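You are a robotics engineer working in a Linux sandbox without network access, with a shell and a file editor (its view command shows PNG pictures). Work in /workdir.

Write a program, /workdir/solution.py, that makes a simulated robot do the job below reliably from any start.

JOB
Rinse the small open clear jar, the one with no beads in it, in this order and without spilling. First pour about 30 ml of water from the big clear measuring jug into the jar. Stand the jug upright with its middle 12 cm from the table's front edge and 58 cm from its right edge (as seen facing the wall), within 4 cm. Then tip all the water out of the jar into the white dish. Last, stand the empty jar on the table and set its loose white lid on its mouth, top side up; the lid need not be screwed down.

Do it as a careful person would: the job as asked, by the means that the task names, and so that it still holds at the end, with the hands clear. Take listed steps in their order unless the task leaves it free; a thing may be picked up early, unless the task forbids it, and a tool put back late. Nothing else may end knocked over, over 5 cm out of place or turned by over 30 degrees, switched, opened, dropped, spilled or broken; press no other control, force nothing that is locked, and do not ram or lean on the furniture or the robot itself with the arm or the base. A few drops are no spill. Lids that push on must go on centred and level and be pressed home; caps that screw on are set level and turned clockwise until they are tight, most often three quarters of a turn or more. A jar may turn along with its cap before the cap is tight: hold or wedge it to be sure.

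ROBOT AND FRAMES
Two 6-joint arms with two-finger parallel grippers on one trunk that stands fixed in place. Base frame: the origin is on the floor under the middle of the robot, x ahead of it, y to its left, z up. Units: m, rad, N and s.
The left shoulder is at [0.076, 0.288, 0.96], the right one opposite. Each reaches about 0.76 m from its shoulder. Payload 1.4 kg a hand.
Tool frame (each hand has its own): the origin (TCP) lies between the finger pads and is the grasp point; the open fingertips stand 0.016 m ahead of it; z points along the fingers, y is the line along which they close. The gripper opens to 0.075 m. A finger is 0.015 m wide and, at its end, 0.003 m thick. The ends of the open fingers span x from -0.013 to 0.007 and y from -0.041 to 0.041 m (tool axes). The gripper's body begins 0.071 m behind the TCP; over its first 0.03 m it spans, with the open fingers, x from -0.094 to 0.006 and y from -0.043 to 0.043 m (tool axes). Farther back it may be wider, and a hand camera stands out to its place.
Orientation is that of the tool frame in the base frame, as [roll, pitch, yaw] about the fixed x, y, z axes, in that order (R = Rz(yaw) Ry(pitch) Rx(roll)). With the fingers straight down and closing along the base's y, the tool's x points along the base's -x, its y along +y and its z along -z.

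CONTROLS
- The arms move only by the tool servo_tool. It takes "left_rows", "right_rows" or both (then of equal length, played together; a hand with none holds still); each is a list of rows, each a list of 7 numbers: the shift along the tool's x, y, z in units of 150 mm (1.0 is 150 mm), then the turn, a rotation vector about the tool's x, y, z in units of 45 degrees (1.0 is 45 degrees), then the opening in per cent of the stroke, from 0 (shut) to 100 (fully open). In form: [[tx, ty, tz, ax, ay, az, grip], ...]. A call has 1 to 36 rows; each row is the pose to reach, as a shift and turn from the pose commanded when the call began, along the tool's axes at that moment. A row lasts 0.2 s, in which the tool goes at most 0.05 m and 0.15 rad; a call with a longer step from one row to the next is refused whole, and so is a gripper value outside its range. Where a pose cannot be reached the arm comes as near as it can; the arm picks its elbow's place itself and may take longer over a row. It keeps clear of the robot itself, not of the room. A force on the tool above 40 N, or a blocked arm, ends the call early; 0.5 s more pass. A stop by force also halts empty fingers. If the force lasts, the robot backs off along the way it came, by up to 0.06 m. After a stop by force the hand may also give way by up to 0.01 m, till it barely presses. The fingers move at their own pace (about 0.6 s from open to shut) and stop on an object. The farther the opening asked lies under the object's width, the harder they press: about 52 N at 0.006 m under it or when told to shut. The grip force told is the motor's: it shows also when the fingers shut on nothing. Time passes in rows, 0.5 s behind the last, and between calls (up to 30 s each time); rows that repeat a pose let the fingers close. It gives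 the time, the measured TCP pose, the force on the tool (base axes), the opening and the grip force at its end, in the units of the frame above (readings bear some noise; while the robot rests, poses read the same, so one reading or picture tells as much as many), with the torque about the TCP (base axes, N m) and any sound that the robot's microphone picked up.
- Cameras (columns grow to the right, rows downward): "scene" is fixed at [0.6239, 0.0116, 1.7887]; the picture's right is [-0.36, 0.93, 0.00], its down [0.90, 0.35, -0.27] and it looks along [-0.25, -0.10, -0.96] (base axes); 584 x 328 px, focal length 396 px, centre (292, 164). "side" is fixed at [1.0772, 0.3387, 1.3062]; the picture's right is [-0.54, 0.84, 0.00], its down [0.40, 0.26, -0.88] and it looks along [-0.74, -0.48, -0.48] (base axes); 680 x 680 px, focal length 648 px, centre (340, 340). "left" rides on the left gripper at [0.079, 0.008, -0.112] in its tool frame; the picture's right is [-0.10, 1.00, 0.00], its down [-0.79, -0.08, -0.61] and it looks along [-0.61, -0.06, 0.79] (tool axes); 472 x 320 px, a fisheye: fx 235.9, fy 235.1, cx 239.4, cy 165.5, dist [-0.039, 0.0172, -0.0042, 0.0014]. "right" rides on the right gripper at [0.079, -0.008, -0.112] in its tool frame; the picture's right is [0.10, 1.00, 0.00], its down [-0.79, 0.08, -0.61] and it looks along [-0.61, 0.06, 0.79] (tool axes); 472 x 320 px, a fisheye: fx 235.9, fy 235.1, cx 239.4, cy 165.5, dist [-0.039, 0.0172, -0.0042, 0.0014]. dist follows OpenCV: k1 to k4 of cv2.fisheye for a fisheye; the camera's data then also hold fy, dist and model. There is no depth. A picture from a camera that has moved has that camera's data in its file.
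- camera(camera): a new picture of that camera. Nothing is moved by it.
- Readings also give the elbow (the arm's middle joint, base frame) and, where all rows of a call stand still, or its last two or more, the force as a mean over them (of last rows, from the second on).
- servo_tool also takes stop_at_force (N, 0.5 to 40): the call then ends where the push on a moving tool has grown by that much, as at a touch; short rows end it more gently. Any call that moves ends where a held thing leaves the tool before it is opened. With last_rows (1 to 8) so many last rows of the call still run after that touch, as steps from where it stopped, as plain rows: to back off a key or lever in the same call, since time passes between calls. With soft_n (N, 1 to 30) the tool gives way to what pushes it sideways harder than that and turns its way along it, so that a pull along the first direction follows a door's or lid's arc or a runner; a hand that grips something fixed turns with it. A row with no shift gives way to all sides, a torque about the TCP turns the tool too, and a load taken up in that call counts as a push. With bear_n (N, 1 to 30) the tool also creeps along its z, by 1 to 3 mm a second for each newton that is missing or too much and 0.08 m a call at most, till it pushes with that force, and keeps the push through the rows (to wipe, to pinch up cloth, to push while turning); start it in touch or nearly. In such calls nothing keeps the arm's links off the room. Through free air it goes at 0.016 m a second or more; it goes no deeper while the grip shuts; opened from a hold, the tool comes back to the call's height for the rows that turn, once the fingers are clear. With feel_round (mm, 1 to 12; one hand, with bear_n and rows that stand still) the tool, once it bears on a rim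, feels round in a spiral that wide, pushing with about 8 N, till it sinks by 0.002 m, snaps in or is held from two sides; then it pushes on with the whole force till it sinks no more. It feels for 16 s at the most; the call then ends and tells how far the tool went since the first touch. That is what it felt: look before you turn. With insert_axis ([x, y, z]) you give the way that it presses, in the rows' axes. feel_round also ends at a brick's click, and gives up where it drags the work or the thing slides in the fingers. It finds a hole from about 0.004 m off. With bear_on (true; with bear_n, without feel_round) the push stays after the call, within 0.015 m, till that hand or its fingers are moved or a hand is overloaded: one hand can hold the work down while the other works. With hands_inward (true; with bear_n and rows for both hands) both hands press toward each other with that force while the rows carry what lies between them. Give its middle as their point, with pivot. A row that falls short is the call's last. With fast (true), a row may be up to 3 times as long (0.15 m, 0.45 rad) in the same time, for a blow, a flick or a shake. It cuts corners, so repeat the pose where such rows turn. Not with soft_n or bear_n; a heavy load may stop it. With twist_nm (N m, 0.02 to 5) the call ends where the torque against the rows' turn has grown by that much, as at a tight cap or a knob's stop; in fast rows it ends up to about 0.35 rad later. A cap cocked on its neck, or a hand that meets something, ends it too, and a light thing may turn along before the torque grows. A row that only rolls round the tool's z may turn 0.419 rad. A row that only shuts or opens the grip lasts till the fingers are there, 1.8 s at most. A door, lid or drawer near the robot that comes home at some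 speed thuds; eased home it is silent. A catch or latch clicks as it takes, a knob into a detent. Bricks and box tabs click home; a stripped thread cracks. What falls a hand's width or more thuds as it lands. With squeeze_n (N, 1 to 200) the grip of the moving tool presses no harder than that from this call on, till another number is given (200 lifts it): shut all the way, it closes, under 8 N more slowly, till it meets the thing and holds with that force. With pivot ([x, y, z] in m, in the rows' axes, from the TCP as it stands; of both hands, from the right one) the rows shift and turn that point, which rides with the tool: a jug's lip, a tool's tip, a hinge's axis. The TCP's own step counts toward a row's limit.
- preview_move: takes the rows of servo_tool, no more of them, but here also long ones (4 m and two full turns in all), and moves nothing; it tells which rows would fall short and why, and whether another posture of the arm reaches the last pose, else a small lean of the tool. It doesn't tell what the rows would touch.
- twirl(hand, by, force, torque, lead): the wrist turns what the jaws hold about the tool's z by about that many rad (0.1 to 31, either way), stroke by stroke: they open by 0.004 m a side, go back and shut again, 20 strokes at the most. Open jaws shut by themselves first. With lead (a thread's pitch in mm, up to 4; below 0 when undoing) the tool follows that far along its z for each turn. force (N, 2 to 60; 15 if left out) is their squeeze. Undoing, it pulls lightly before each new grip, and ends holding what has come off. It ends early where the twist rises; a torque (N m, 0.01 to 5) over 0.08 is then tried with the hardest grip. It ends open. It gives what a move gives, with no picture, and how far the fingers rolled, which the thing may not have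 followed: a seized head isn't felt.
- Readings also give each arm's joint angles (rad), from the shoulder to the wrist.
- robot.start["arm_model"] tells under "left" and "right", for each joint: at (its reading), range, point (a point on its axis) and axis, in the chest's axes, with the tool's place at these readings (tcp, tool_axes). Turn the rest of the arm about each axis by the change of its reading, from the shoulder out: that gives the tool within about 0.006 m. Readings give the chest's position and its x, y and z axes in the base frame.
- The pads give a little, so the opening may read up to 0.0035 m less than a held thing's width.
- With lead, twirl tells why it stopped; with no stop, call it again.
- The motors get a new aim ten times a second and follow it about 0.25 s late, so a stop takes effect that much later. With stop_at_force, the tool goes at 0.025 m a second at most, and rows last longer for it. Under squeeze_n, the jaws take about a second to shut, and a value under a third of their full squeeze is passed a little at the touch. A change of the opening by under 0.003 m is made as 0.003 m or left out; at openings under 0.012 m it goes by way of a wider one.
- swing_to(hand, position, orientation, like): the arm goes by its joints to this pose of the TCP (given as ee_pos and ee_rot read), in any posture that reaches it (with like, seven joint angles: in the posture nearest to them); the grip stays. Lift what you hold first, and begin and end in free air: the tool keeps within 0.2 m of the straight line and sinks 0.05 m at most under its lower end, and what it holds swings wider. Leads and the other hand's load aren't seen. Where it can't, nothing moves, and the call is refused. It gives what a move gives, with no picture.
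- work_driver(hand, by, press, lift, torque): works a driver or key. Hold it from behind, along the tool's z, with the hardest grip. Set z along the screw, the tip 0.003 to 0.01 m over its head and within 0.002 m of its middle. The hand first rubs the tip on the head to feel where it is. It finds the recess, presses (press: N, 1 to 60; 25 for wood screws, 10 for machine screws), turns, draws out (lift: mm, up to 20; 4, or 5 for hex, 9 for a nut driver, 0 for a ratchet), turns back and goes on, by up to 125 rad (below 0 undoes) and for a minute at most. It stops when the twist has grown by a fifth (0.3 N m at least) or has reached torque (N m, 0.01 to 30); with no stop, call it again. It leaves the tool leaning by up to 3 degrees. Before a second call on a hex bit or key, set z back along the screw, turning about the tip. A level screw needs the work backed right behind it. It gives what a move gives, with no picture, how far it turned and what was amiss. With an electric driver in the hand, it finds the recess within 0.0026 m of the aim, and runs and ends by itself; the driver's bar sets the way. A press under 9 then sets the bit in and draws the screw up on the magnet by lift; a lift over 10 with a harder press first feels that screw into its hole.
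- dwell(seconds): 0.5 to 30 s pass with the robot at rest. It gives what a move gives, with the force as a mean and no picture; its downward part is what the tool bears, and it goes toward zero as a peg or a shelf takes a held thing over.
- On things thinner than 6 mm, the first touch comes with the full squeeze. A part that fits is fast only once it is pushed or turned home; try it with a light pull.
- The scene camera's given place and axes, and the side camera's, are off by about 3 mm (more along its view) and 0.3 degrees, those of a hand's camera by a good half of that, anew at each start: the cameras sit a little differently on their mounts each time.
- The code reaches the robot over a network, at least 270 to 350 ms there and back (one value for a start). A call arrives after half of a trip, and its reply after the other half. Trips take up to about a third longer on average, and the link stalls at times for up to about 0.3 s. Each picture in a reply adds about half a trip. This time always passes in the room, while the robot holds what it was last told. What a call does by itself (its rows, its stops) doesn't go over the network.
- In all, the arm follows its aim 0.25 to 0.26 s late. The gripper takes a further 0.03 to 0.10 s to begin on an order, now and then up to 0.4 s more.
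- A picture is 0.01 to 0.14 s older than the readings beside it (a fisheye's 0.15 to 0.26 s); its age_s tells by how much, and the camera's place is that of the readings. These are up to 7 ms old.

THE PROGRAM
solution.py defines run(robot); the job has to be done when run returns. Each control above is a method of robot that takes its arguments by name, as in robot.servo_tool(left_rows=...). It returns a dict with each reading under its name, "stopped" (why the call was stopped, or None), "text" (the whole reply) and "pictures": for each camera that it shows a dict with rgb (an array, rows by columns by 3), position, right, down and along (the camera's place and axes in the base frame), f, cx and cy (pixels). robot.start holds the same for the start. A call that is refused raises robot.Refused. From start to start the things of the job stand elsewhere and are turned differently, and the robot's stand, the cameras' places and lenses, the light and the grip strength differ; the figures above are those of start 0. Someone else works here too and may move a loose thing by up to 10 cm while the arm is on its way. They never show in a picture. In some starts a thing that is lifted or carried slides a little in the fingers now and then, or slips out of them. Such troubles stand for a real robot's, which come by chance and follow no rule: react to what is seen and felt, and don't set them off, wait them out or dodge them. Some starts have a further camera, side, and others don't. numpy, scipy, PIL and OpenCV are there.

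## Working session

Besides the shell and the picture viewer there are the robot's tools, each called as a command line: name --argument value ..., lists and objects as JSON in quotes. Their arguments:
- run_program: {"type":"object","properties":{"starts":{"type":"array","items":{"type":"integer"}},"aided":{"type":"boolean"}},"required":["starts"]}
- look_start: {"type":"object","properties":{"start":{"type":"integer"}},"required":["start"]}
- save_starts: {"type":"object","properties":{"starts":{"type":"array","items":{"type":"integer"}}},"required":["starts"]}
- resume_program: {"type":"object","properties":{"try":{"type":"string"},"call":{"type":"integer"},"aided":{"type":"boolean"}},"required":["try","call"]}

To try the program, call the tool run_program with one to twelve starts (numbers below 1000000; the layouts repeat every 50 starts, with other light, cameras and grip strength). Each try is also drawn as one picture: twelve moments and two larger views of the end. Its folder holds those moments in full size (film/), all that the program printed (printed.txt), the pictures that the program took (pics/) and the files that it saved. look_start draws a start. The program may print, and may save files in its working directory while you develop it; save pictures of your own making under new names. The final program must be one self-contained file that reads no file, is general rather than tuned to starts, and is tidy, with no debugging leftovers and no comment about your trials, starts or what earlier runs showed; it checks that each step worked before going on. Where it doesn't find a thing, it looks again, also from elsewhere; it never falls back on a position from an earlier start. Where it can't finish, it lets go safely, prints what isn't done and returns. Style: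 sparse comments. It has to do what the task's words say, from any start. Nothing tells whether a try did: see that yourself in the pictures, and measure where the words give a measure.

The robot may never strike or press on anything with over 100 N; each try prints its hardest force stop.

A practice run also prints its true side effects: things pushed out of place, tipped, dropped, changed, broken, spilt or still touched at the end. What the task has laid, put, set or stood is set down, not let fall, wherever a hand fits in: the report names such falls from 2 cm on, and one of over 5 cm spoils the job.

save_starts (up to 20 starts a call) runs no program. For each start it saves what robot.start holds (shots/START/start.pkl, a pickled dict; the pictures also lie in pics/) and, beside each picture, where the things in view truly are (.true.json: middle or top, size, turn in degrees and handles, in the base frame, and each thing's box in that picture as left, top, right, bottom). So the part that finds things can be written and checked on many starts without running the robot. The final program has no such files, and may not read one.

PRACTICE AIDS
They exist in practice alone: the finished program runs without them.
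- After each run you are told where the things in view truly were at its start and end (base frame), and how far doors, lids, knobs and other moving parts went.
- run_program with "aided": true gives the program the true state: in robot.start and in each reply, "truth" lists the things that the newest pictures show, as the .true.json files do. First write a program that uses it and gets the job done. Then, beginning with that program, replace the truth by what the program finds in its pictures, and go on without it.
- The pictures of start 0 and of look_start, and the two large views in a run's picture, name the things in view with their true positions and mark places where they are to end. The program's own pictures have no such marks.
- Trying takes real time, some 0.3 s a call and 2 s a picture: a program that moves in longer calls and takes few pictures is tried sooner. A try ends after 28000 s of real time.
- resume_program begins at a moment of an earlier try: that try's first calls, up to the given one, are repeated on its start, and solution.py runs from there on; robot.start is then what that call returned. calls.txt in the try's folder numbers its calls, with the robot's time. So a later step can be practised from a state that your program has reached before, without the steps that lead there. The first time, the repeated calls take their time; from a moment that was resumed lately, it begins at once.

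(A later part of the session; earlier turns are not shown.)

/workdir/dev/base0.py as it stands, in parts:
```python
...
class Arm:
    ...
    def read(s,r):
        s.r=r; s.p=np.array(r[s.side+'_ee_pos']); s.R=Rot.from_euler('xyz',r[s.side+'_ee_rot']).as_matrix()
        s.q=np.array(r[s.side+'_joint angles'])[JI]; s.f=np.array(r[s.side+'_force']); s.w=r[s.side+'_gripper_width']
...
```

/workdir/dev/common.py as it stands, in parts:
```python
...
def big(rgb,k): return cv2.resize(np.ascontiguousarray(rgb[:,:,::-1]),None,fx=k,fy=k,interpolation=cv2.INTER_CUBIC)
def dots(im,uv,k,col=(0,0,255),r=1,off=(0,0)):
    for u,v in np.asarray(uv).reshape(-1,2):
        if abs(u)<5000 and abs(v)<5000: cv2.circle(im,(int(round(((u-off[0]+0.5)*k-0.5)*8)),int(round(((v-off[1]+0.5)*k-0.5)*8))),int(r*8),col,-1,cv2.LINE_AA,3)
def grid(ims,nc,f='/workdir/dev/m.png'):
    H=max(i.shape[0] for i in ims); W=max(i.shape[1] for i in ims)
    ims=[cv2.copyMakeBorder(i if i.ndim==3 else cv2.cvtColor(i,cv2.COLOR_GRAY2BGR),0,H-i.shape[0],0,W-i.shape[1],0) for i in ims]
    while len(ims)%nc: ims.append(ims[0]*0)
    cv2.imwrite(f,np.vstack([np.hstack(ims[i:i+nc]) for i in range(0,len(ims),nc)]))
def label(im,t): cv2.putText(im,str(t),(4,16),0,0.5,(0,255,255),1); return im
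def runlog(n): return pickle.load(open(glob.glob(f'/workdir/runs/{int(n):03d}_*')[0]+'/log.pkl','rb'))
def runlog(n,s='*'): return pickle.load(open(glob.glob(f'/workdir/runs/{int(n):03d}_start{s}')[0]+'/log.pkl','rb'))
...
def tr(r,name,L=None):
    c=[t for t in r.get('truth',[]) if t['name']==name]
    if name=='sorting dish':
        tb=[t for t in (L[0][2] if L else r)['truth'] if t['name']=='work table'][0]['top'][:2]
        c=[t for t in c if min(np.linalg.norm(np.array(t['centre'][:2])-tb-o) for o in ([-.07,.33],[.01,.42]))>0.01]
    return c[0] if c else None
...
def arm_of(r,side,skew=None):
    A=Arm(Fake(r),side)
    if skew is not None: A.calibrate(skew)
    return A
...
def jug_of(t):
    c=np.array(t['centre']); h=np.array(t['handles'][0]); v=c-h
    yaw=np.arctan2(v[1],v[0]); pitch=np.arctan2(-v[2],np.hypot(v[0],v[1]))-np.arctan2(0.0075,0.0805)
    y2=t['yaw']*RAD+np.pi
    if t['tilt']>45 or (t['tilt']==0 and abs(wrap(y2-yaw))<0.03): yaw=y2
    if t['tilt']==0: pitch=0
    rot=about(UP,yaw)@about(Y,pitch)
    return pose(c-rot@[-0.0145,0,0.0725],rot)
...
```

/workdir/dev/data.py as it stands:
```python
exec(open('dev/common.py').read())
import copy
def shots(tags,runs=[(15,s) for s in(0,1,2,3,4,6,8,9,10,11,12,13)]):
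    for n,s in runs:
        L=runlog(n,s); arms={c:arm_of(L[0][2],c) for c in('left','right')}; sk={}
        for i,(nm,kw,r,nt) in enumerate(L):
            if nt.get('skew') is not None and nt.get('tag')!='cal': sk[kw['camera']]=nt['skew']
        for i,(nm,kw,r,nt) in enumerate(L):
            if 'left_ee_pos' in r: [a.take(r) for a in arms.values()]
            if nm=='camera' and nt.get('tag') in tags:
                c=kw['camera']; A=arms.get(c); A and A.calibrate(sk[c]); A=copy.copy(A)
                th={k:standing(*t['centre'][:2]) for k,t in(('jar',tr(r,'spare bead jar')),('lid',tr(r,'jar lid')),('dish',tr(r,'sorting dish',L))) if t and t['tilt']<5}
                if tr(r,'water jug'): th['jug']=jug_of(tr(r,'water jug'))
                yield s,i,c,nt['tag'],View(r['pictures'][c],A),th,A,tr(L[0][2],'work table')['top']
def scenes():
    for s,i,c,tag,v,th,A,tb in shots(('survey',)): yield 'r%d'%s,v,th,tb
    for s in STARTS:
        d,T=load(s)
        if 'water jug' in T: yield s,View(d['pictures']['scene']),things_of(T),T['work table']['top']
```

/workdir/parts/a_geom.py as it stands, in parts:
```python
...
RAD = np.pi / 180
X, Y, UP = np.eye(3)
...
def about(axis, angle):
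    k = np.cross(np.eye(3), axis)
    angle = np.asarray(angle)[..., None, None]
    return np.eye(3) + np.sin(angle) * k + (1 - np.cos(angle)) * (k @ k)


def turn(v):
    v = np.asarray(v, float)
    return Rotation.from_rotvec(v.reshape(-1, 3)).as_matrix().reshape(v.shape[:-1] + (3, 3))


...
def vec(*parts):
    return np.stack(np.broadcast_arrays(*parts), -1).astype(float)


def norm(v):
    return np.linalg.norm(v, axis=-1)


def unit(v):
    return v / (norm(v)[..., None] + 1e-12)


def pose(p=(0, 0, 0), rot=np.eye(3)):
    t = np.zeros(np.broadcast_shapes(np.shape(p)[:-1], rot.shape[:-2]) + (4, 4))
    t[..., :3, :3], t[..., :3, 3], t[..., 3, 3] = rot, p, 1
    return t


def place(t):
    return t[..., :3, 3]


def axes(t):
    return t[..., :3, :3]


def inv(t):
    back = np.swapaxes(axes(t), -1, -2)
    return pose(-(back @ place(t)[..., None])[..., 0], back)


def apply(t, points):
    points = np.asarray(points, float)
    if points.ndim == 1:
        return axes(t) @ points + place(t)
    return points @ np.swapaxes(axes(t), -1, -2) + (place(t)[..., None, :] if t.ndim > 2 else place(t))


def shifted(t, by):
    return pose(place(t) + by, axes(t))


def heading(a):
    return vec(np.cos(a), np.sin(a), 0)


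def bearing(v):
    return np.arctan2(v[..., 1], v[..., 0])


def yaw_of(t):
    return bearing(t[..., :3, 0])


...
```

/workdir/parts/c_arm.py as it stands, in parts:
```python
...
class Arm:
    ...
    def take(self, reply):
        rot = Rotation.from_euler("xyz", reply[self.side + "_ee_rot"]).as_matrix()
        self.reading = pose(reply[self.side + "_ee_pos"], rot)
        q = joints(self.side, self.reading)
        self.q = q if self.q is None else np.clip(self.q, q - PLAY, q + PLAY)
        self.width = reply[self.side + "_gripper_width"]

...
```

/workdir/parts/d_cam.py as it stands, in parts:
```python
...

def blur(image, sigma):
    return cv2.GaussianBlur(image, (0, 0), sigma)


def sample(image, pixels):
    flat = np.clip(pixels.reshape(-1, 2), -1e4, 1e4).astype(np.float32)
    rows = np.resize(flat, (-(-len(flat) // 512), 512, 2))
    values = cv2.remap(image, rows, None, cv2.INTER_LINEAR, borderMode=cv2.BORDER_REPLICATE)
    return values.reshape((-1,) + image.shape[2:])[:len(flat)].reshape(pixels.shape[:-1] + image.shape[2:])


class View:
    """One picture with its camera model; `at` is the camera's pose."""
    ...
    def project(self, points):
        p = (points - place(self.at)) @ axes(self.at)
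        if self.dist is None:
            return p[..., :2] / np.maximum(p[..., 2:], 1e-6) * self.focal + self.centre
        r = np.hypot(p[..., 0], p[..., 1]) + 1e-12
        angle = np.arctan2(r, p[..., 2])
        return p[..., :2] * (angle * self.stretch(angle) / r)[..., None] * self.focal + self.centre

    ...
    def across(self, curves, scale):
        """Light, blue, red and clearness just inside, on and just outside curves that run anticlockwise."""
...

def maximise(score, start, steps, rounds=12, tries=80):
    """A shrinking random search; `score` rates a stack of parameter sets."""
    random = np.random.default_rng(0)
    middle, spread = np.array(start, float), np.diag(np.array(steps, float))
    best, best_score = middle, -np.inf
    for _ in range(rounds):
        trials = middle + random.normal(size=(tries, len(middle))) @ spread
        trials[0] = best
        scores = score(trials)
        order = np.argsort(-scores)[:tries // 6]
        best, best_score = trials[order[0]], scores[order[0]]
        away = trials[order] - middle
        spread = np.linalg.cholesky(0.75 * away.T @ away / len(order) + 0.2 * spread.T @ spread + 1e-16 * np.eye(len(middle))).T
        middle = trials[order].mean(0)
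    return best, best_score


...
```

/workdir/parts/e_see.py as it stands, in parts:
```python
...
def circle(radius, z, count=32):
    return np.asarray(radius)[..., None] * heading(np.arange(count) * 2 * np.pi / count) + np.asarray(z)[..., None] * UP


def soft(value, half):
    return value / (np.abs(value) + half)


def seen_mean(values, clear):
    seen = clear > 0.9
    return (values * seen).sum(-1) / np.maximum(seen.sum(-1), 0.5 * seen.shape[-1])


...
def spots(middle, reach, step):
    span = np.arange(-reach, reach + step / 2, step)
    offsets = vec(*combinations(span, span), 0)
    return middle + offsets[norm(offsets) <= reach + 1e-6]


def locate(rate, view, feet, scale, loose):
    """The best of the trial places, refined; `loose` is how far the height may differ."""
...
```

View /workdir/dev/m.png

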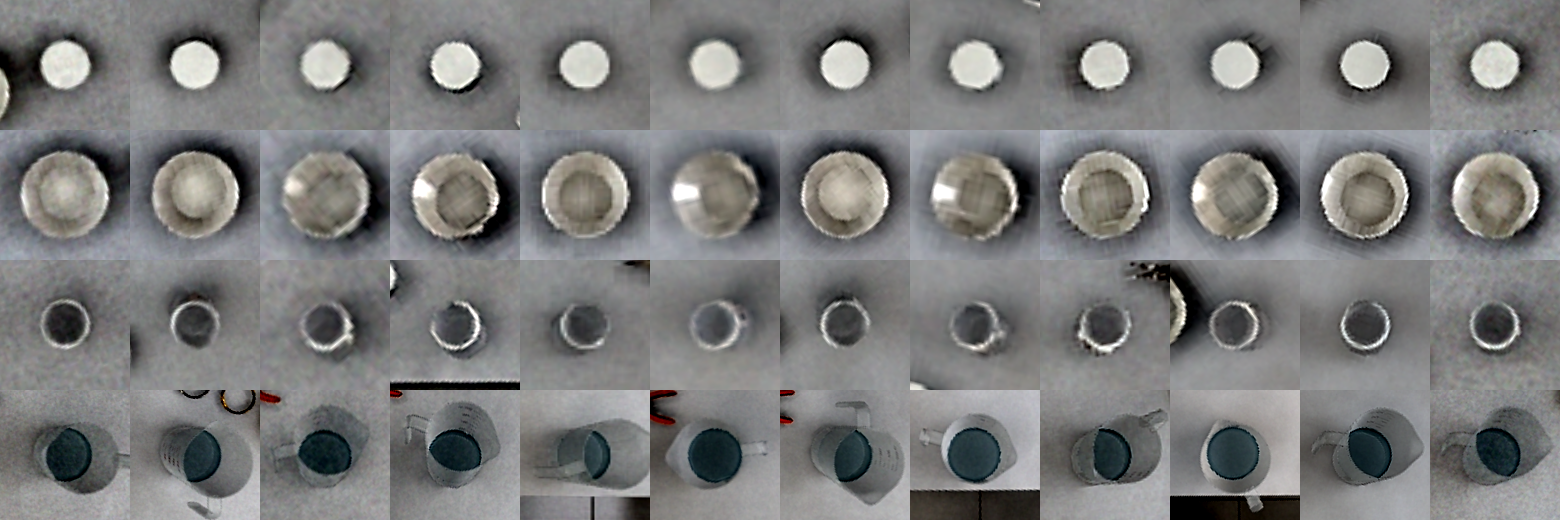

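```bash
cd /workdir; python3 - <<'E'
s=open('parts/d_cam.py').read()
s=s.replace('''

def maximise(''','''
    def follows(self, curves, scale):
        """How well edges of either sign, however faint, run along the curves; clutter gives about 0."""
        if -scale not in self.blurred:
            smooth = blur(self.light, 0.9)
            slope = (cv2.Scharr(smooth, -1, 1, 0) + 1j * cv2.Scharr(smooth, -1, 0, 1)) / 32
            field = slope ** 2 / (np.abs(slope) ** 2 + FAINT ** 2) * cv2.erode(self.clear, np.ones((7, 7)))
            field = np.dstack([field.real, field.imag]).astype(np.float32)
            self.blurred[-scale] = blur(field, 0.7 * scale) - SHARP * blur(field, 2 + 2 * scale)
        pixels = self.project(curves)
        u, v = np.moveaxis(unit(np.gradient(pixels, axis=-2)), -1, 0)
        return (sample(self.blurred[-scale], pixels) * vec(v * v - u * u, -2 * u * v)).sum(-1)


def maximise(''',1).replace("-1, 1)\n\n\n    def follows","-1, 1)\n\n    def follows").replace("def blur(image","FAINT, SHARP = 0.008, 0.7\n\n\ndef blur(image")
open('parts/d_cam.py','w').write(s)
E
cat > parts/e_tjug.py <<'E'
# --------------------------------------------------------------------- jug
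# The jug's frame: origin under its middle, x toward the spout.

JUG_HEIGHT = 0.145
LIP = np.array([0.0715, 0.0, JUG_HEIGHT])
HANDLE_BEND = np.linspace(0, np.pi / 2, 7)
HANDLE = np.concatenate([vec(np.linspace(-0.06, -0.071, 3), 0, 0.1335),
                         vec(-0.075 - 0.0195 * np.sin(HANDLE_BEND), 0, 0.114 + 0.0195 * np.cos(HANDLE_BEND)),
                         np.linspace([-0.0945, 0, 0.107], [-0.09, 0, 0.035], 12)])


def jug_radius(z):
    return 0.051 + 0.0075 * np.asarray(z) / JUG_HEIGHT


def jug_rim():
    angles = np.linspace(-np.pi, np.pi, 60)
    return (jug_radius(JUG_HEIGHT) + 0.013 * np.exp(-(angles / SPOUT) ** 2))[:, None] * heading(angles) + UP * JUG_HEIGHT


def outline(line, eye, half_axes):
    """Both outlines of a tube round `line`, seen from the eyes; its section is an ellipse."""
    sideways = unit(np.cross(np.gradient(line, axis=0), line - eye[:, None]))
    reach = sideways * half_axes ** 2 / norm(sideways * half_axes)[..., None]
    return np.stack([line + reach, line - reach], 1)


def rate_jug_edges(view, poses, scale):
    eye = apply(inv(poses), place(view.at))
    heights = np.linspace(0.005, 0.135, 20)
    parts = (jug_rim()[None, None], circle(0.0505, 0.002, 40)[None, None],
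             outline(heights[:, None] * UP, eye, jug_radius(heights)[:, None]),
             outline(HANDLE, eye, np.array([0.005, 0.0105, 0.005])))
    return np.stack([view.follows(apply(poses[:, None], part), scale).mean((1, 2)) for part in parts], -1)


def rate_jug_water(view, poses, level, scale):
    rim = place(poses)[:, None] + circle(jug_radius(level)[..., None] - 0.002, np.asarray(level)[..., None])
    inner, on, outer = view.across(rim, scale)
    teal = inner - outer
    return seen_mean(soft(teal[1] - teal[2] - 0.3 * teal[0], 0.04), on[3])


SPOUT = 0.33
E
cat > dev/t.py <<'E'
exec(open('dev/data.py').read())
ims=[]
for s,i,c,tag,v,th,A,tb in shots(('jug',)):
    if s not in(0,2,3,8): continue
    J=th['jug']; u=v.project(place(J)+UP*0.08).astype(int); x0,y0=max(u[0]-100,0),max(u[1]-100,0)
    im=v.rgb[y0:y0+200,x0:x0+200].astype(float); m=np.median(im); im=big(np.clip((im-m)*3+128,0,255).astype('u1'),2)
    eye=apply(inv(J),place(v.at))[None]; h=np.linspace(0.005,0.135,8)
    for part in(jug_rim()[::2],circle(0.0505,0.002,16),outline(h[:,None]*UP,eye,jug_radius(h)[:,None]),outline(HANDLE,eye,np.array([0.005,0.0105,0.005]))[:,:,::2]):
        dots(im,v.project(apply(J,part.reshape(-1,3))),2,off=(x0,y0))
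    ims.append(label(im,(s,rate_jug_edges(v,J[None],2).round(2))))
grid(ims,4)
E
python3 dev/t.py
```

```text
(no output)
```

View /workdir/dev/m.png

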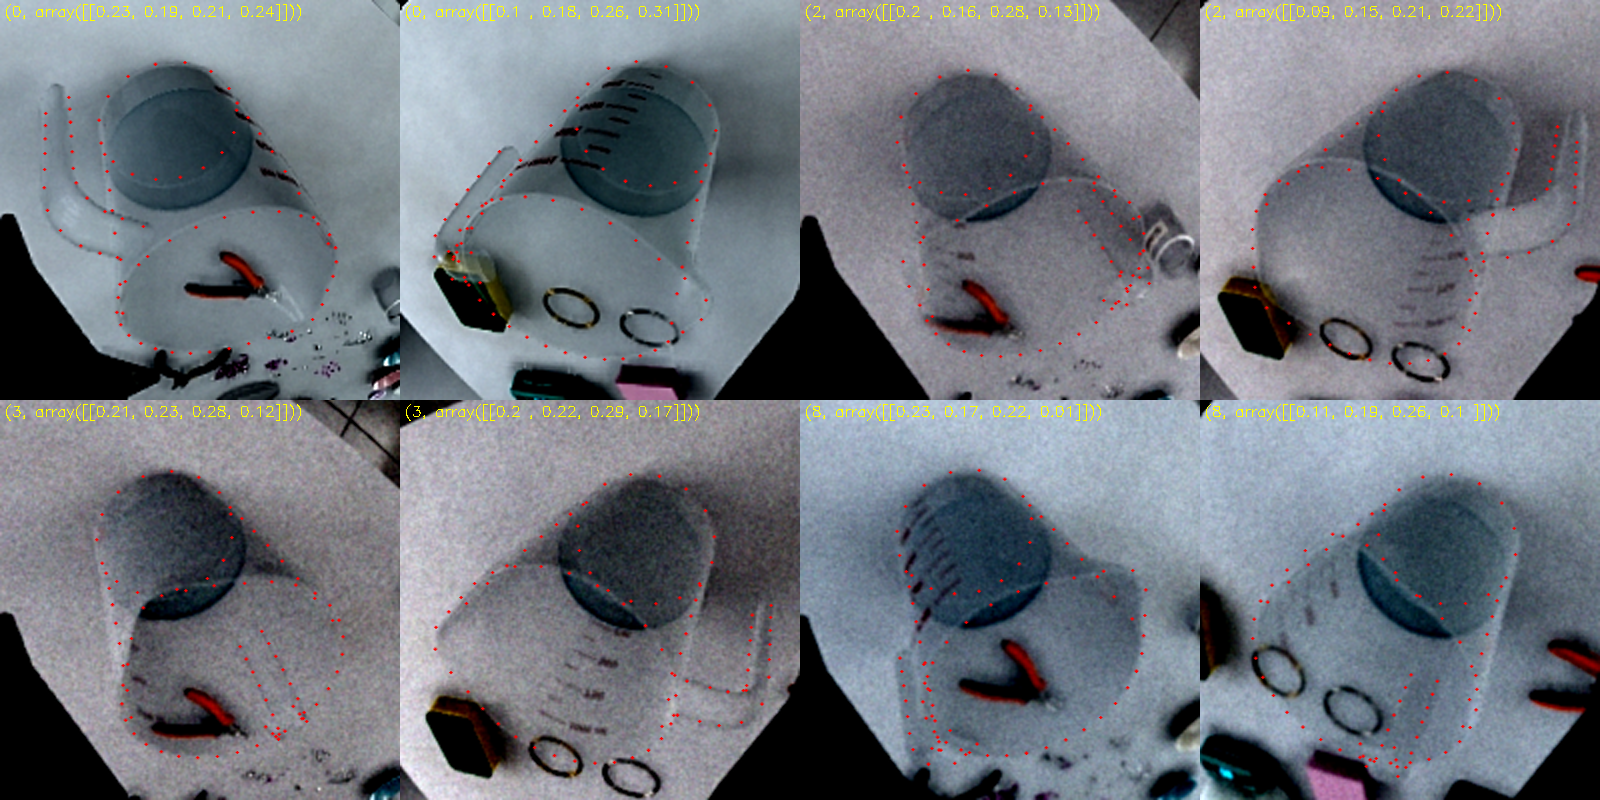

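```bash
cd /workdir; cat > dev/t.py <<'E'
exec(open('dev/data.py').read())
W=np.array([1,0.7,0.8,0.8]); ims=[]; acc=[]; E=[]
b,z=np.meshgrid(np.arange(30,150,0.25)*RAD,np.arange(0.15,0,-0.00025)); wall=jug_radius(z)[...,None]*heading(b)+z[...,None]*UP
for s,i,c,tag,v,th,A,tb in shots(('jug',)):
    J=th['jug']; mk=lambda p: pose(p[...,:3],about(UP,p[...,3])); p=np.r_[place(J),yaw_of(J)]; p0=p.copy()
    for sc in(2,1): p,bs=maximise(lambda x:rate_jug_edges(v,mk(x),sc)@W,p,np.array([.002,.002,.002,.02])*sc,10,60)
    lv=np.arange(0.02,0.08,0.001); ws=rate_jug_water(v,np.repeat(mk(p)[None],len(lv),0),lv,1.2)
    eye=apply(inv(mk(p)),place(v.at)); E.append(np.r_[(p-p0)[:3]*1e3,(p-p0)[3]/RAD])
    print(s,np.round(E[-1],1),rate_jug_edges(v,mk(p)[None],1).round(2),'level %.3f %.2f'%(lv[ws.argmax()],ws.max()),'eye %d'%(bearing(eye)/RAD))
    if abs(bearing(eye)-np.pi/2)<0.9:
        p[3]=p0[3]; im=sample(v.red,v.project(apply(mk(p),wall.reshape(-1,3))).reshape(b.shape+(2,))); acc.append(im-np.median(im))
print(np.mean(E,0),np.std(E,0))
ims=[cv2.cvtColor(np.clip(100+x*900,0,255).astype('u1'),cv2.COLOR_GRAY2BGR) for x in acc[:2]+[np.mean(acc,0)]]
for im in ims:
    for bb in range(30,150,10):
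        for zz in range(0,150,10): cv2.circle(im,((bb-30)*4,(150-zz)*4),1,(0,255,255) if bb!=90 and zz%50 else (0,0,255),-1)
grid(ims,3)
E
python3 dev/t.py
```

```text
0 [-0.1  2.4 -3.3  3.9] [[0.28 0.18 0.27 0.31]] level 0.037 0.60 eye 140
0 [-1.   6.2  1.7 -2.2] [[0.33 0.12 0.27 0.36]] level 0.038 0.47 eye 61
1 [ 2.1 -1.8  2.7 -0.1] [[0.27 0.12 0.34 0.33]] level 0.042 0.61 eye -123
1 [-1.6  1.9  4.1  1.2] [[0.18 0.15 0.28 0.39]] level 0.043 0.48 eye 150
2 [ 1.2  3.4 -2.  -0.1] [[0.23 0.19 0.26 0.17]] level 0.034 0.60 eye -39
2 [-1.   1.  -2.5 -1.4] [[0.22 0.24 0.22 0.39]] level 0.032 0.61 eye -142
3 [ 0.8  1.1 -3.   1.1] [[0.26 0.25 0.29 0.13]] level 0.032 0.60 eye -15
3 [ 1.2  0.1 -0.2  2.3] [[0.23 0.24 0.25 0.21]] level 0.035 0.60 eye -113
4 [-1.8  0.2  1.8  0.8] [[0.2  0.15 0.34 0.17]] level 0.035 0.57 eye -47
4 [ 0.3  1.2 -4.  -3.6] [[0.26 0.16 0.25 0.36]] level 0.037 0.59 eye -139
6 [-3.3 -1.2  5.2  3. ] [[0.28 0.17 0.26 0.28]] level 0.041 0.57 eye 145
6 [ 0.1  1.5 -1.9 -2.3] [[0.32 0.16 0.32 0.19]] level 0.037 0.64 eye 64
8 [ 2.8  1.6 -2.4 -3.1] [[0.29 0.17 0.21 0.2 ]] level 0.041 0.54 eye 62
8 [ 5.5 -0.6 -2.3  1.5] [[0.25 0.15 0.25 0.2 ]] level 0.037 0.58 eye -30
9 [ 2.4  2.1 -0.5 -2.5] [[0.34 0.18 0.29 0.1 ]] level 0.035 0.63 eye -18
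9 [ 3.1  2.3 -0.9  0.9] [[0.37 0.25 0.22 0.27]] level 0.037 0.64 eye -124
10 [ 3.2  0.4  1.3 -2.9] [[0.36 0.16 0.26 0.15]] level 0.037 0.58 eye 105
10 [-2.4  7.9  4.4 -1.6] [[0.19 0.18 0.39 0.21]] level 0.036 0.47 eye 26
11 [-3. -2.  2.  2.] [[0.25 0.15 0.22 0.36]] level 0.034 0.51 eye -141
11 [-3.9  0.7  1.1 -1. ] [[0.29 0.17 0.24 0.34]] level 0.032 0.61 eye 123
12 [ 1.   2.5 -3.7 -1.9] [[0.36 0.2  0.31 0.09]] level 0.038 0.60 eye -25
12 [-0.1  1.7 -2.6 -2.3] [[0.29 0.22 0.25 0.34]] level 0.040 0.59 eye -129
13 [ 1.3  1.7 -0.4  0.6] [[0.28 0.18 0.34 0.2 ]] level 0.039 0.62 eye -27
13 [-0.9  2.9 -2.2 -3.7] [[0.33 0.14 0.29 0.33]] level 0.040 0.61 eye -125
[ 0.2411  1.548  -0.3087 -0.4752] [2.2651 2.1565 2.6526 2.1393]
```

View /workdir/dev/m.png

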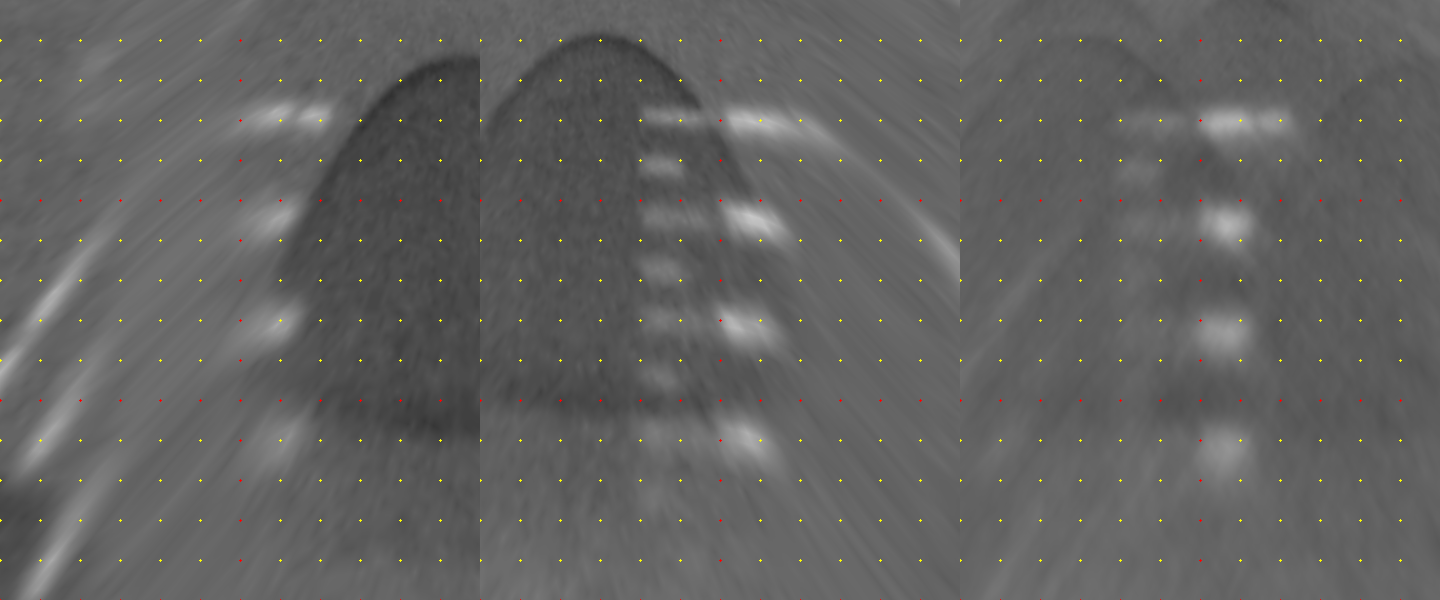

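```bash
cd /workdir; cat >> dev/data.py <<'E'
SK44={'left':np.r_[0,0,0,np.array([-3.4146,-0.5438,-2.5605])*RAD],'right':np.r_[0,0,0,np.array([-1.3398,0.8733,-2.942])*RAD]}
def walk(n,s,sk=SK44):
    L=runlog(n,s); arms={c:arm_of(L[0][2],c,sk[c]) for c in sk}; th={}
    for i,(nm,kw,r,nt) in enumerate(L):
        if 'left_ee_pos' in r: [a.take(r) for a in arms.values()]
        for k,t in(('jar',tr(r,'spare bead jar')),('lid',tr(r,'jar lid'))):
            if t: th[k]=pose(np.array(t['centre'])-UP*(0.029 if k=='jar' else 0.006))
        if tr(r,'water jug'): th['jug']=jug_of(tr(r,'water jug'))
        if nm=='camera': c=kw['camera']; yield i,c,View(r['pictures'][c],arms.get(c)),dict(th),{k:copy.copy(a) for k,a in arms.items()}
E
cat > dev/t.py <<'E'
exec(open('dev/data.py').read())
W=np.array([1,0.7,0.8,0.8]); ims=[]; acc=[]
b,z=np.meshgrid(np.arange(30,150,0.25)*RAD,np.arange(0.15,0,-0.00025)); wall=jug_radius(z)[...,None]*heading(b)+z[...,None]*UP
for i,c,v,th,arms in walk(12,44):
    if c!='left' or i not in(27,29,33,39,45,51,57,63,69,72,76): continue
    J=th['jug']; jar=place(th['jar']); p,sc=locate(rate_jar,v,spots(jar,0.02,0.0015),1.0,0.008); off=p-jar
    mk=lambda x: shifted(J,off)@pose(LIP+x[...,:3],turn(x[...,3:]))@pose(-LIP); x=np.zeros(6)
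    for s in(2,1): x,bs=maximise(lambda x:rate_jug_edges(v,mk(x),s)@W,x,np.array([.0015]*3+[.01]*3)*s,12,80)
    print(i,'jar',np.round(off*1e3,1),'%.2f'%sc,'lip',np.round(axes(J)@x[:3]*1e3,1),np.round(x[3:]/RAD,1),rate_jug_edges(v,mk(x)[None],1).round(2))
    if i in(27,33,57,76):
        im=big(v.rgb[:300,:330],2); F=mk(x); eye=apply(inv(F),place(v.at))[None]; h=np.linspace(0.005,0.135,8)
        for part in(jug_rim(),circle(0.0505,0.002,16),outline(h[:,None]*UP,eye,jug_radius(h)[:,None]),outline(HANDLE,eye,np.array([0.005,0.0105,0.005]))[:,:,::2]): dots(im,v.project(apply(F,part.reshape(-1,3))),2)
        ims.append(label(im,i))
    if i>28: im=sample(v.red,v.project(apply(mk(x),wall.reshape(-1,3))).reshape(b.shape+(2,))); acc.append(im-np.median(im))
im=cv2.cvtColor(np.clip(100+np.mean(acc,0)*900,0,255).astype('u1'),cv2.COLOR_GRAY2BGR)
for bb in range(30,150,10):
    for zz in range(0,150,10): cv2.circle(im,((bb-30)*4,(150-zz)*4),1,(0,255,255) if bb!=90 and zz%50 else (0,0,255),-1)
grid(ims+[im],3)
E
python3 dev/t.py
```

```text
27 jar [ 0.2 -5.4  1. ] 0.50 lip [-3.9  2.4  3.2] [-1.1 -0.6 -2.3] [[0.21 0.07 0.21 0.01]]
29 jar [-0.2 -5.2  1.2] 0.39 lip [ 2.9 -1.9  0.2] [ 0.3  0.7 -1.7] [[0.42 0.05 0.22 0.08]]
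33 jar [ 1.4 -6.9  0.2] 0.45 lip [ 0.4  0.9 -0.4] [-0.2  1.1 -2.6] [[0.44 0.08 0.27 0.08]]
39 jar [ 4.  -6.9 -0.9] 0.39 lip [-0.2 -1.7  0.7] [ 0.4  1.3 -3.8] [[0.44 0.03 0.27 0.07]]
45 jar [ 1.5 -6.5  0.5] 0.41 lip [ 2.9 -0.3  1.3] [ 0.8  0.  -3.1] [[0.43 0.03 0.27 0.1 ]]
51 jar [ 4.7 -7.6 -1.4] 0.36 lip [-2.   1.4  2. ] [ 0.9  0.5 -1.4] [[0.41 0.04 0.26 0.09]]
57 jar [ 4.  -6.8 -0.9] 0.30 lip [-1.2 -0.7  1.4] [ 1.   0.7 -2.5] [[0.4  0.06 0.25 0.09]]
63 jar [ 1.6 -6.5  0.3] 0.38 lip [ 3.2 -1.3  1.7] [ 1.   0.2 -3. ] [[0.37 0.07 0.25 0.12]]
69 jar [ 6.4 -9.7 -2.4] 0.41 lip [0.3 0.  4.7] [ 1.1 -0.1 -4.2] [[0.34 0.08 0.28 0.12]]
72 jar [ 6.2 -9.7 -2.3] 0.37 lip [0.5 0.4 4.3] [ 1.1 -0.2 -4.1] [[0.31 0.06 0.29 0.11]]
76 jar [ 4.9 -8.4 -1.5] 0.37 lip [-1.   0.5  2.2] [ 0.9  0.7 -3.5] [[0.4  0.07 0.26 0.05]]
```

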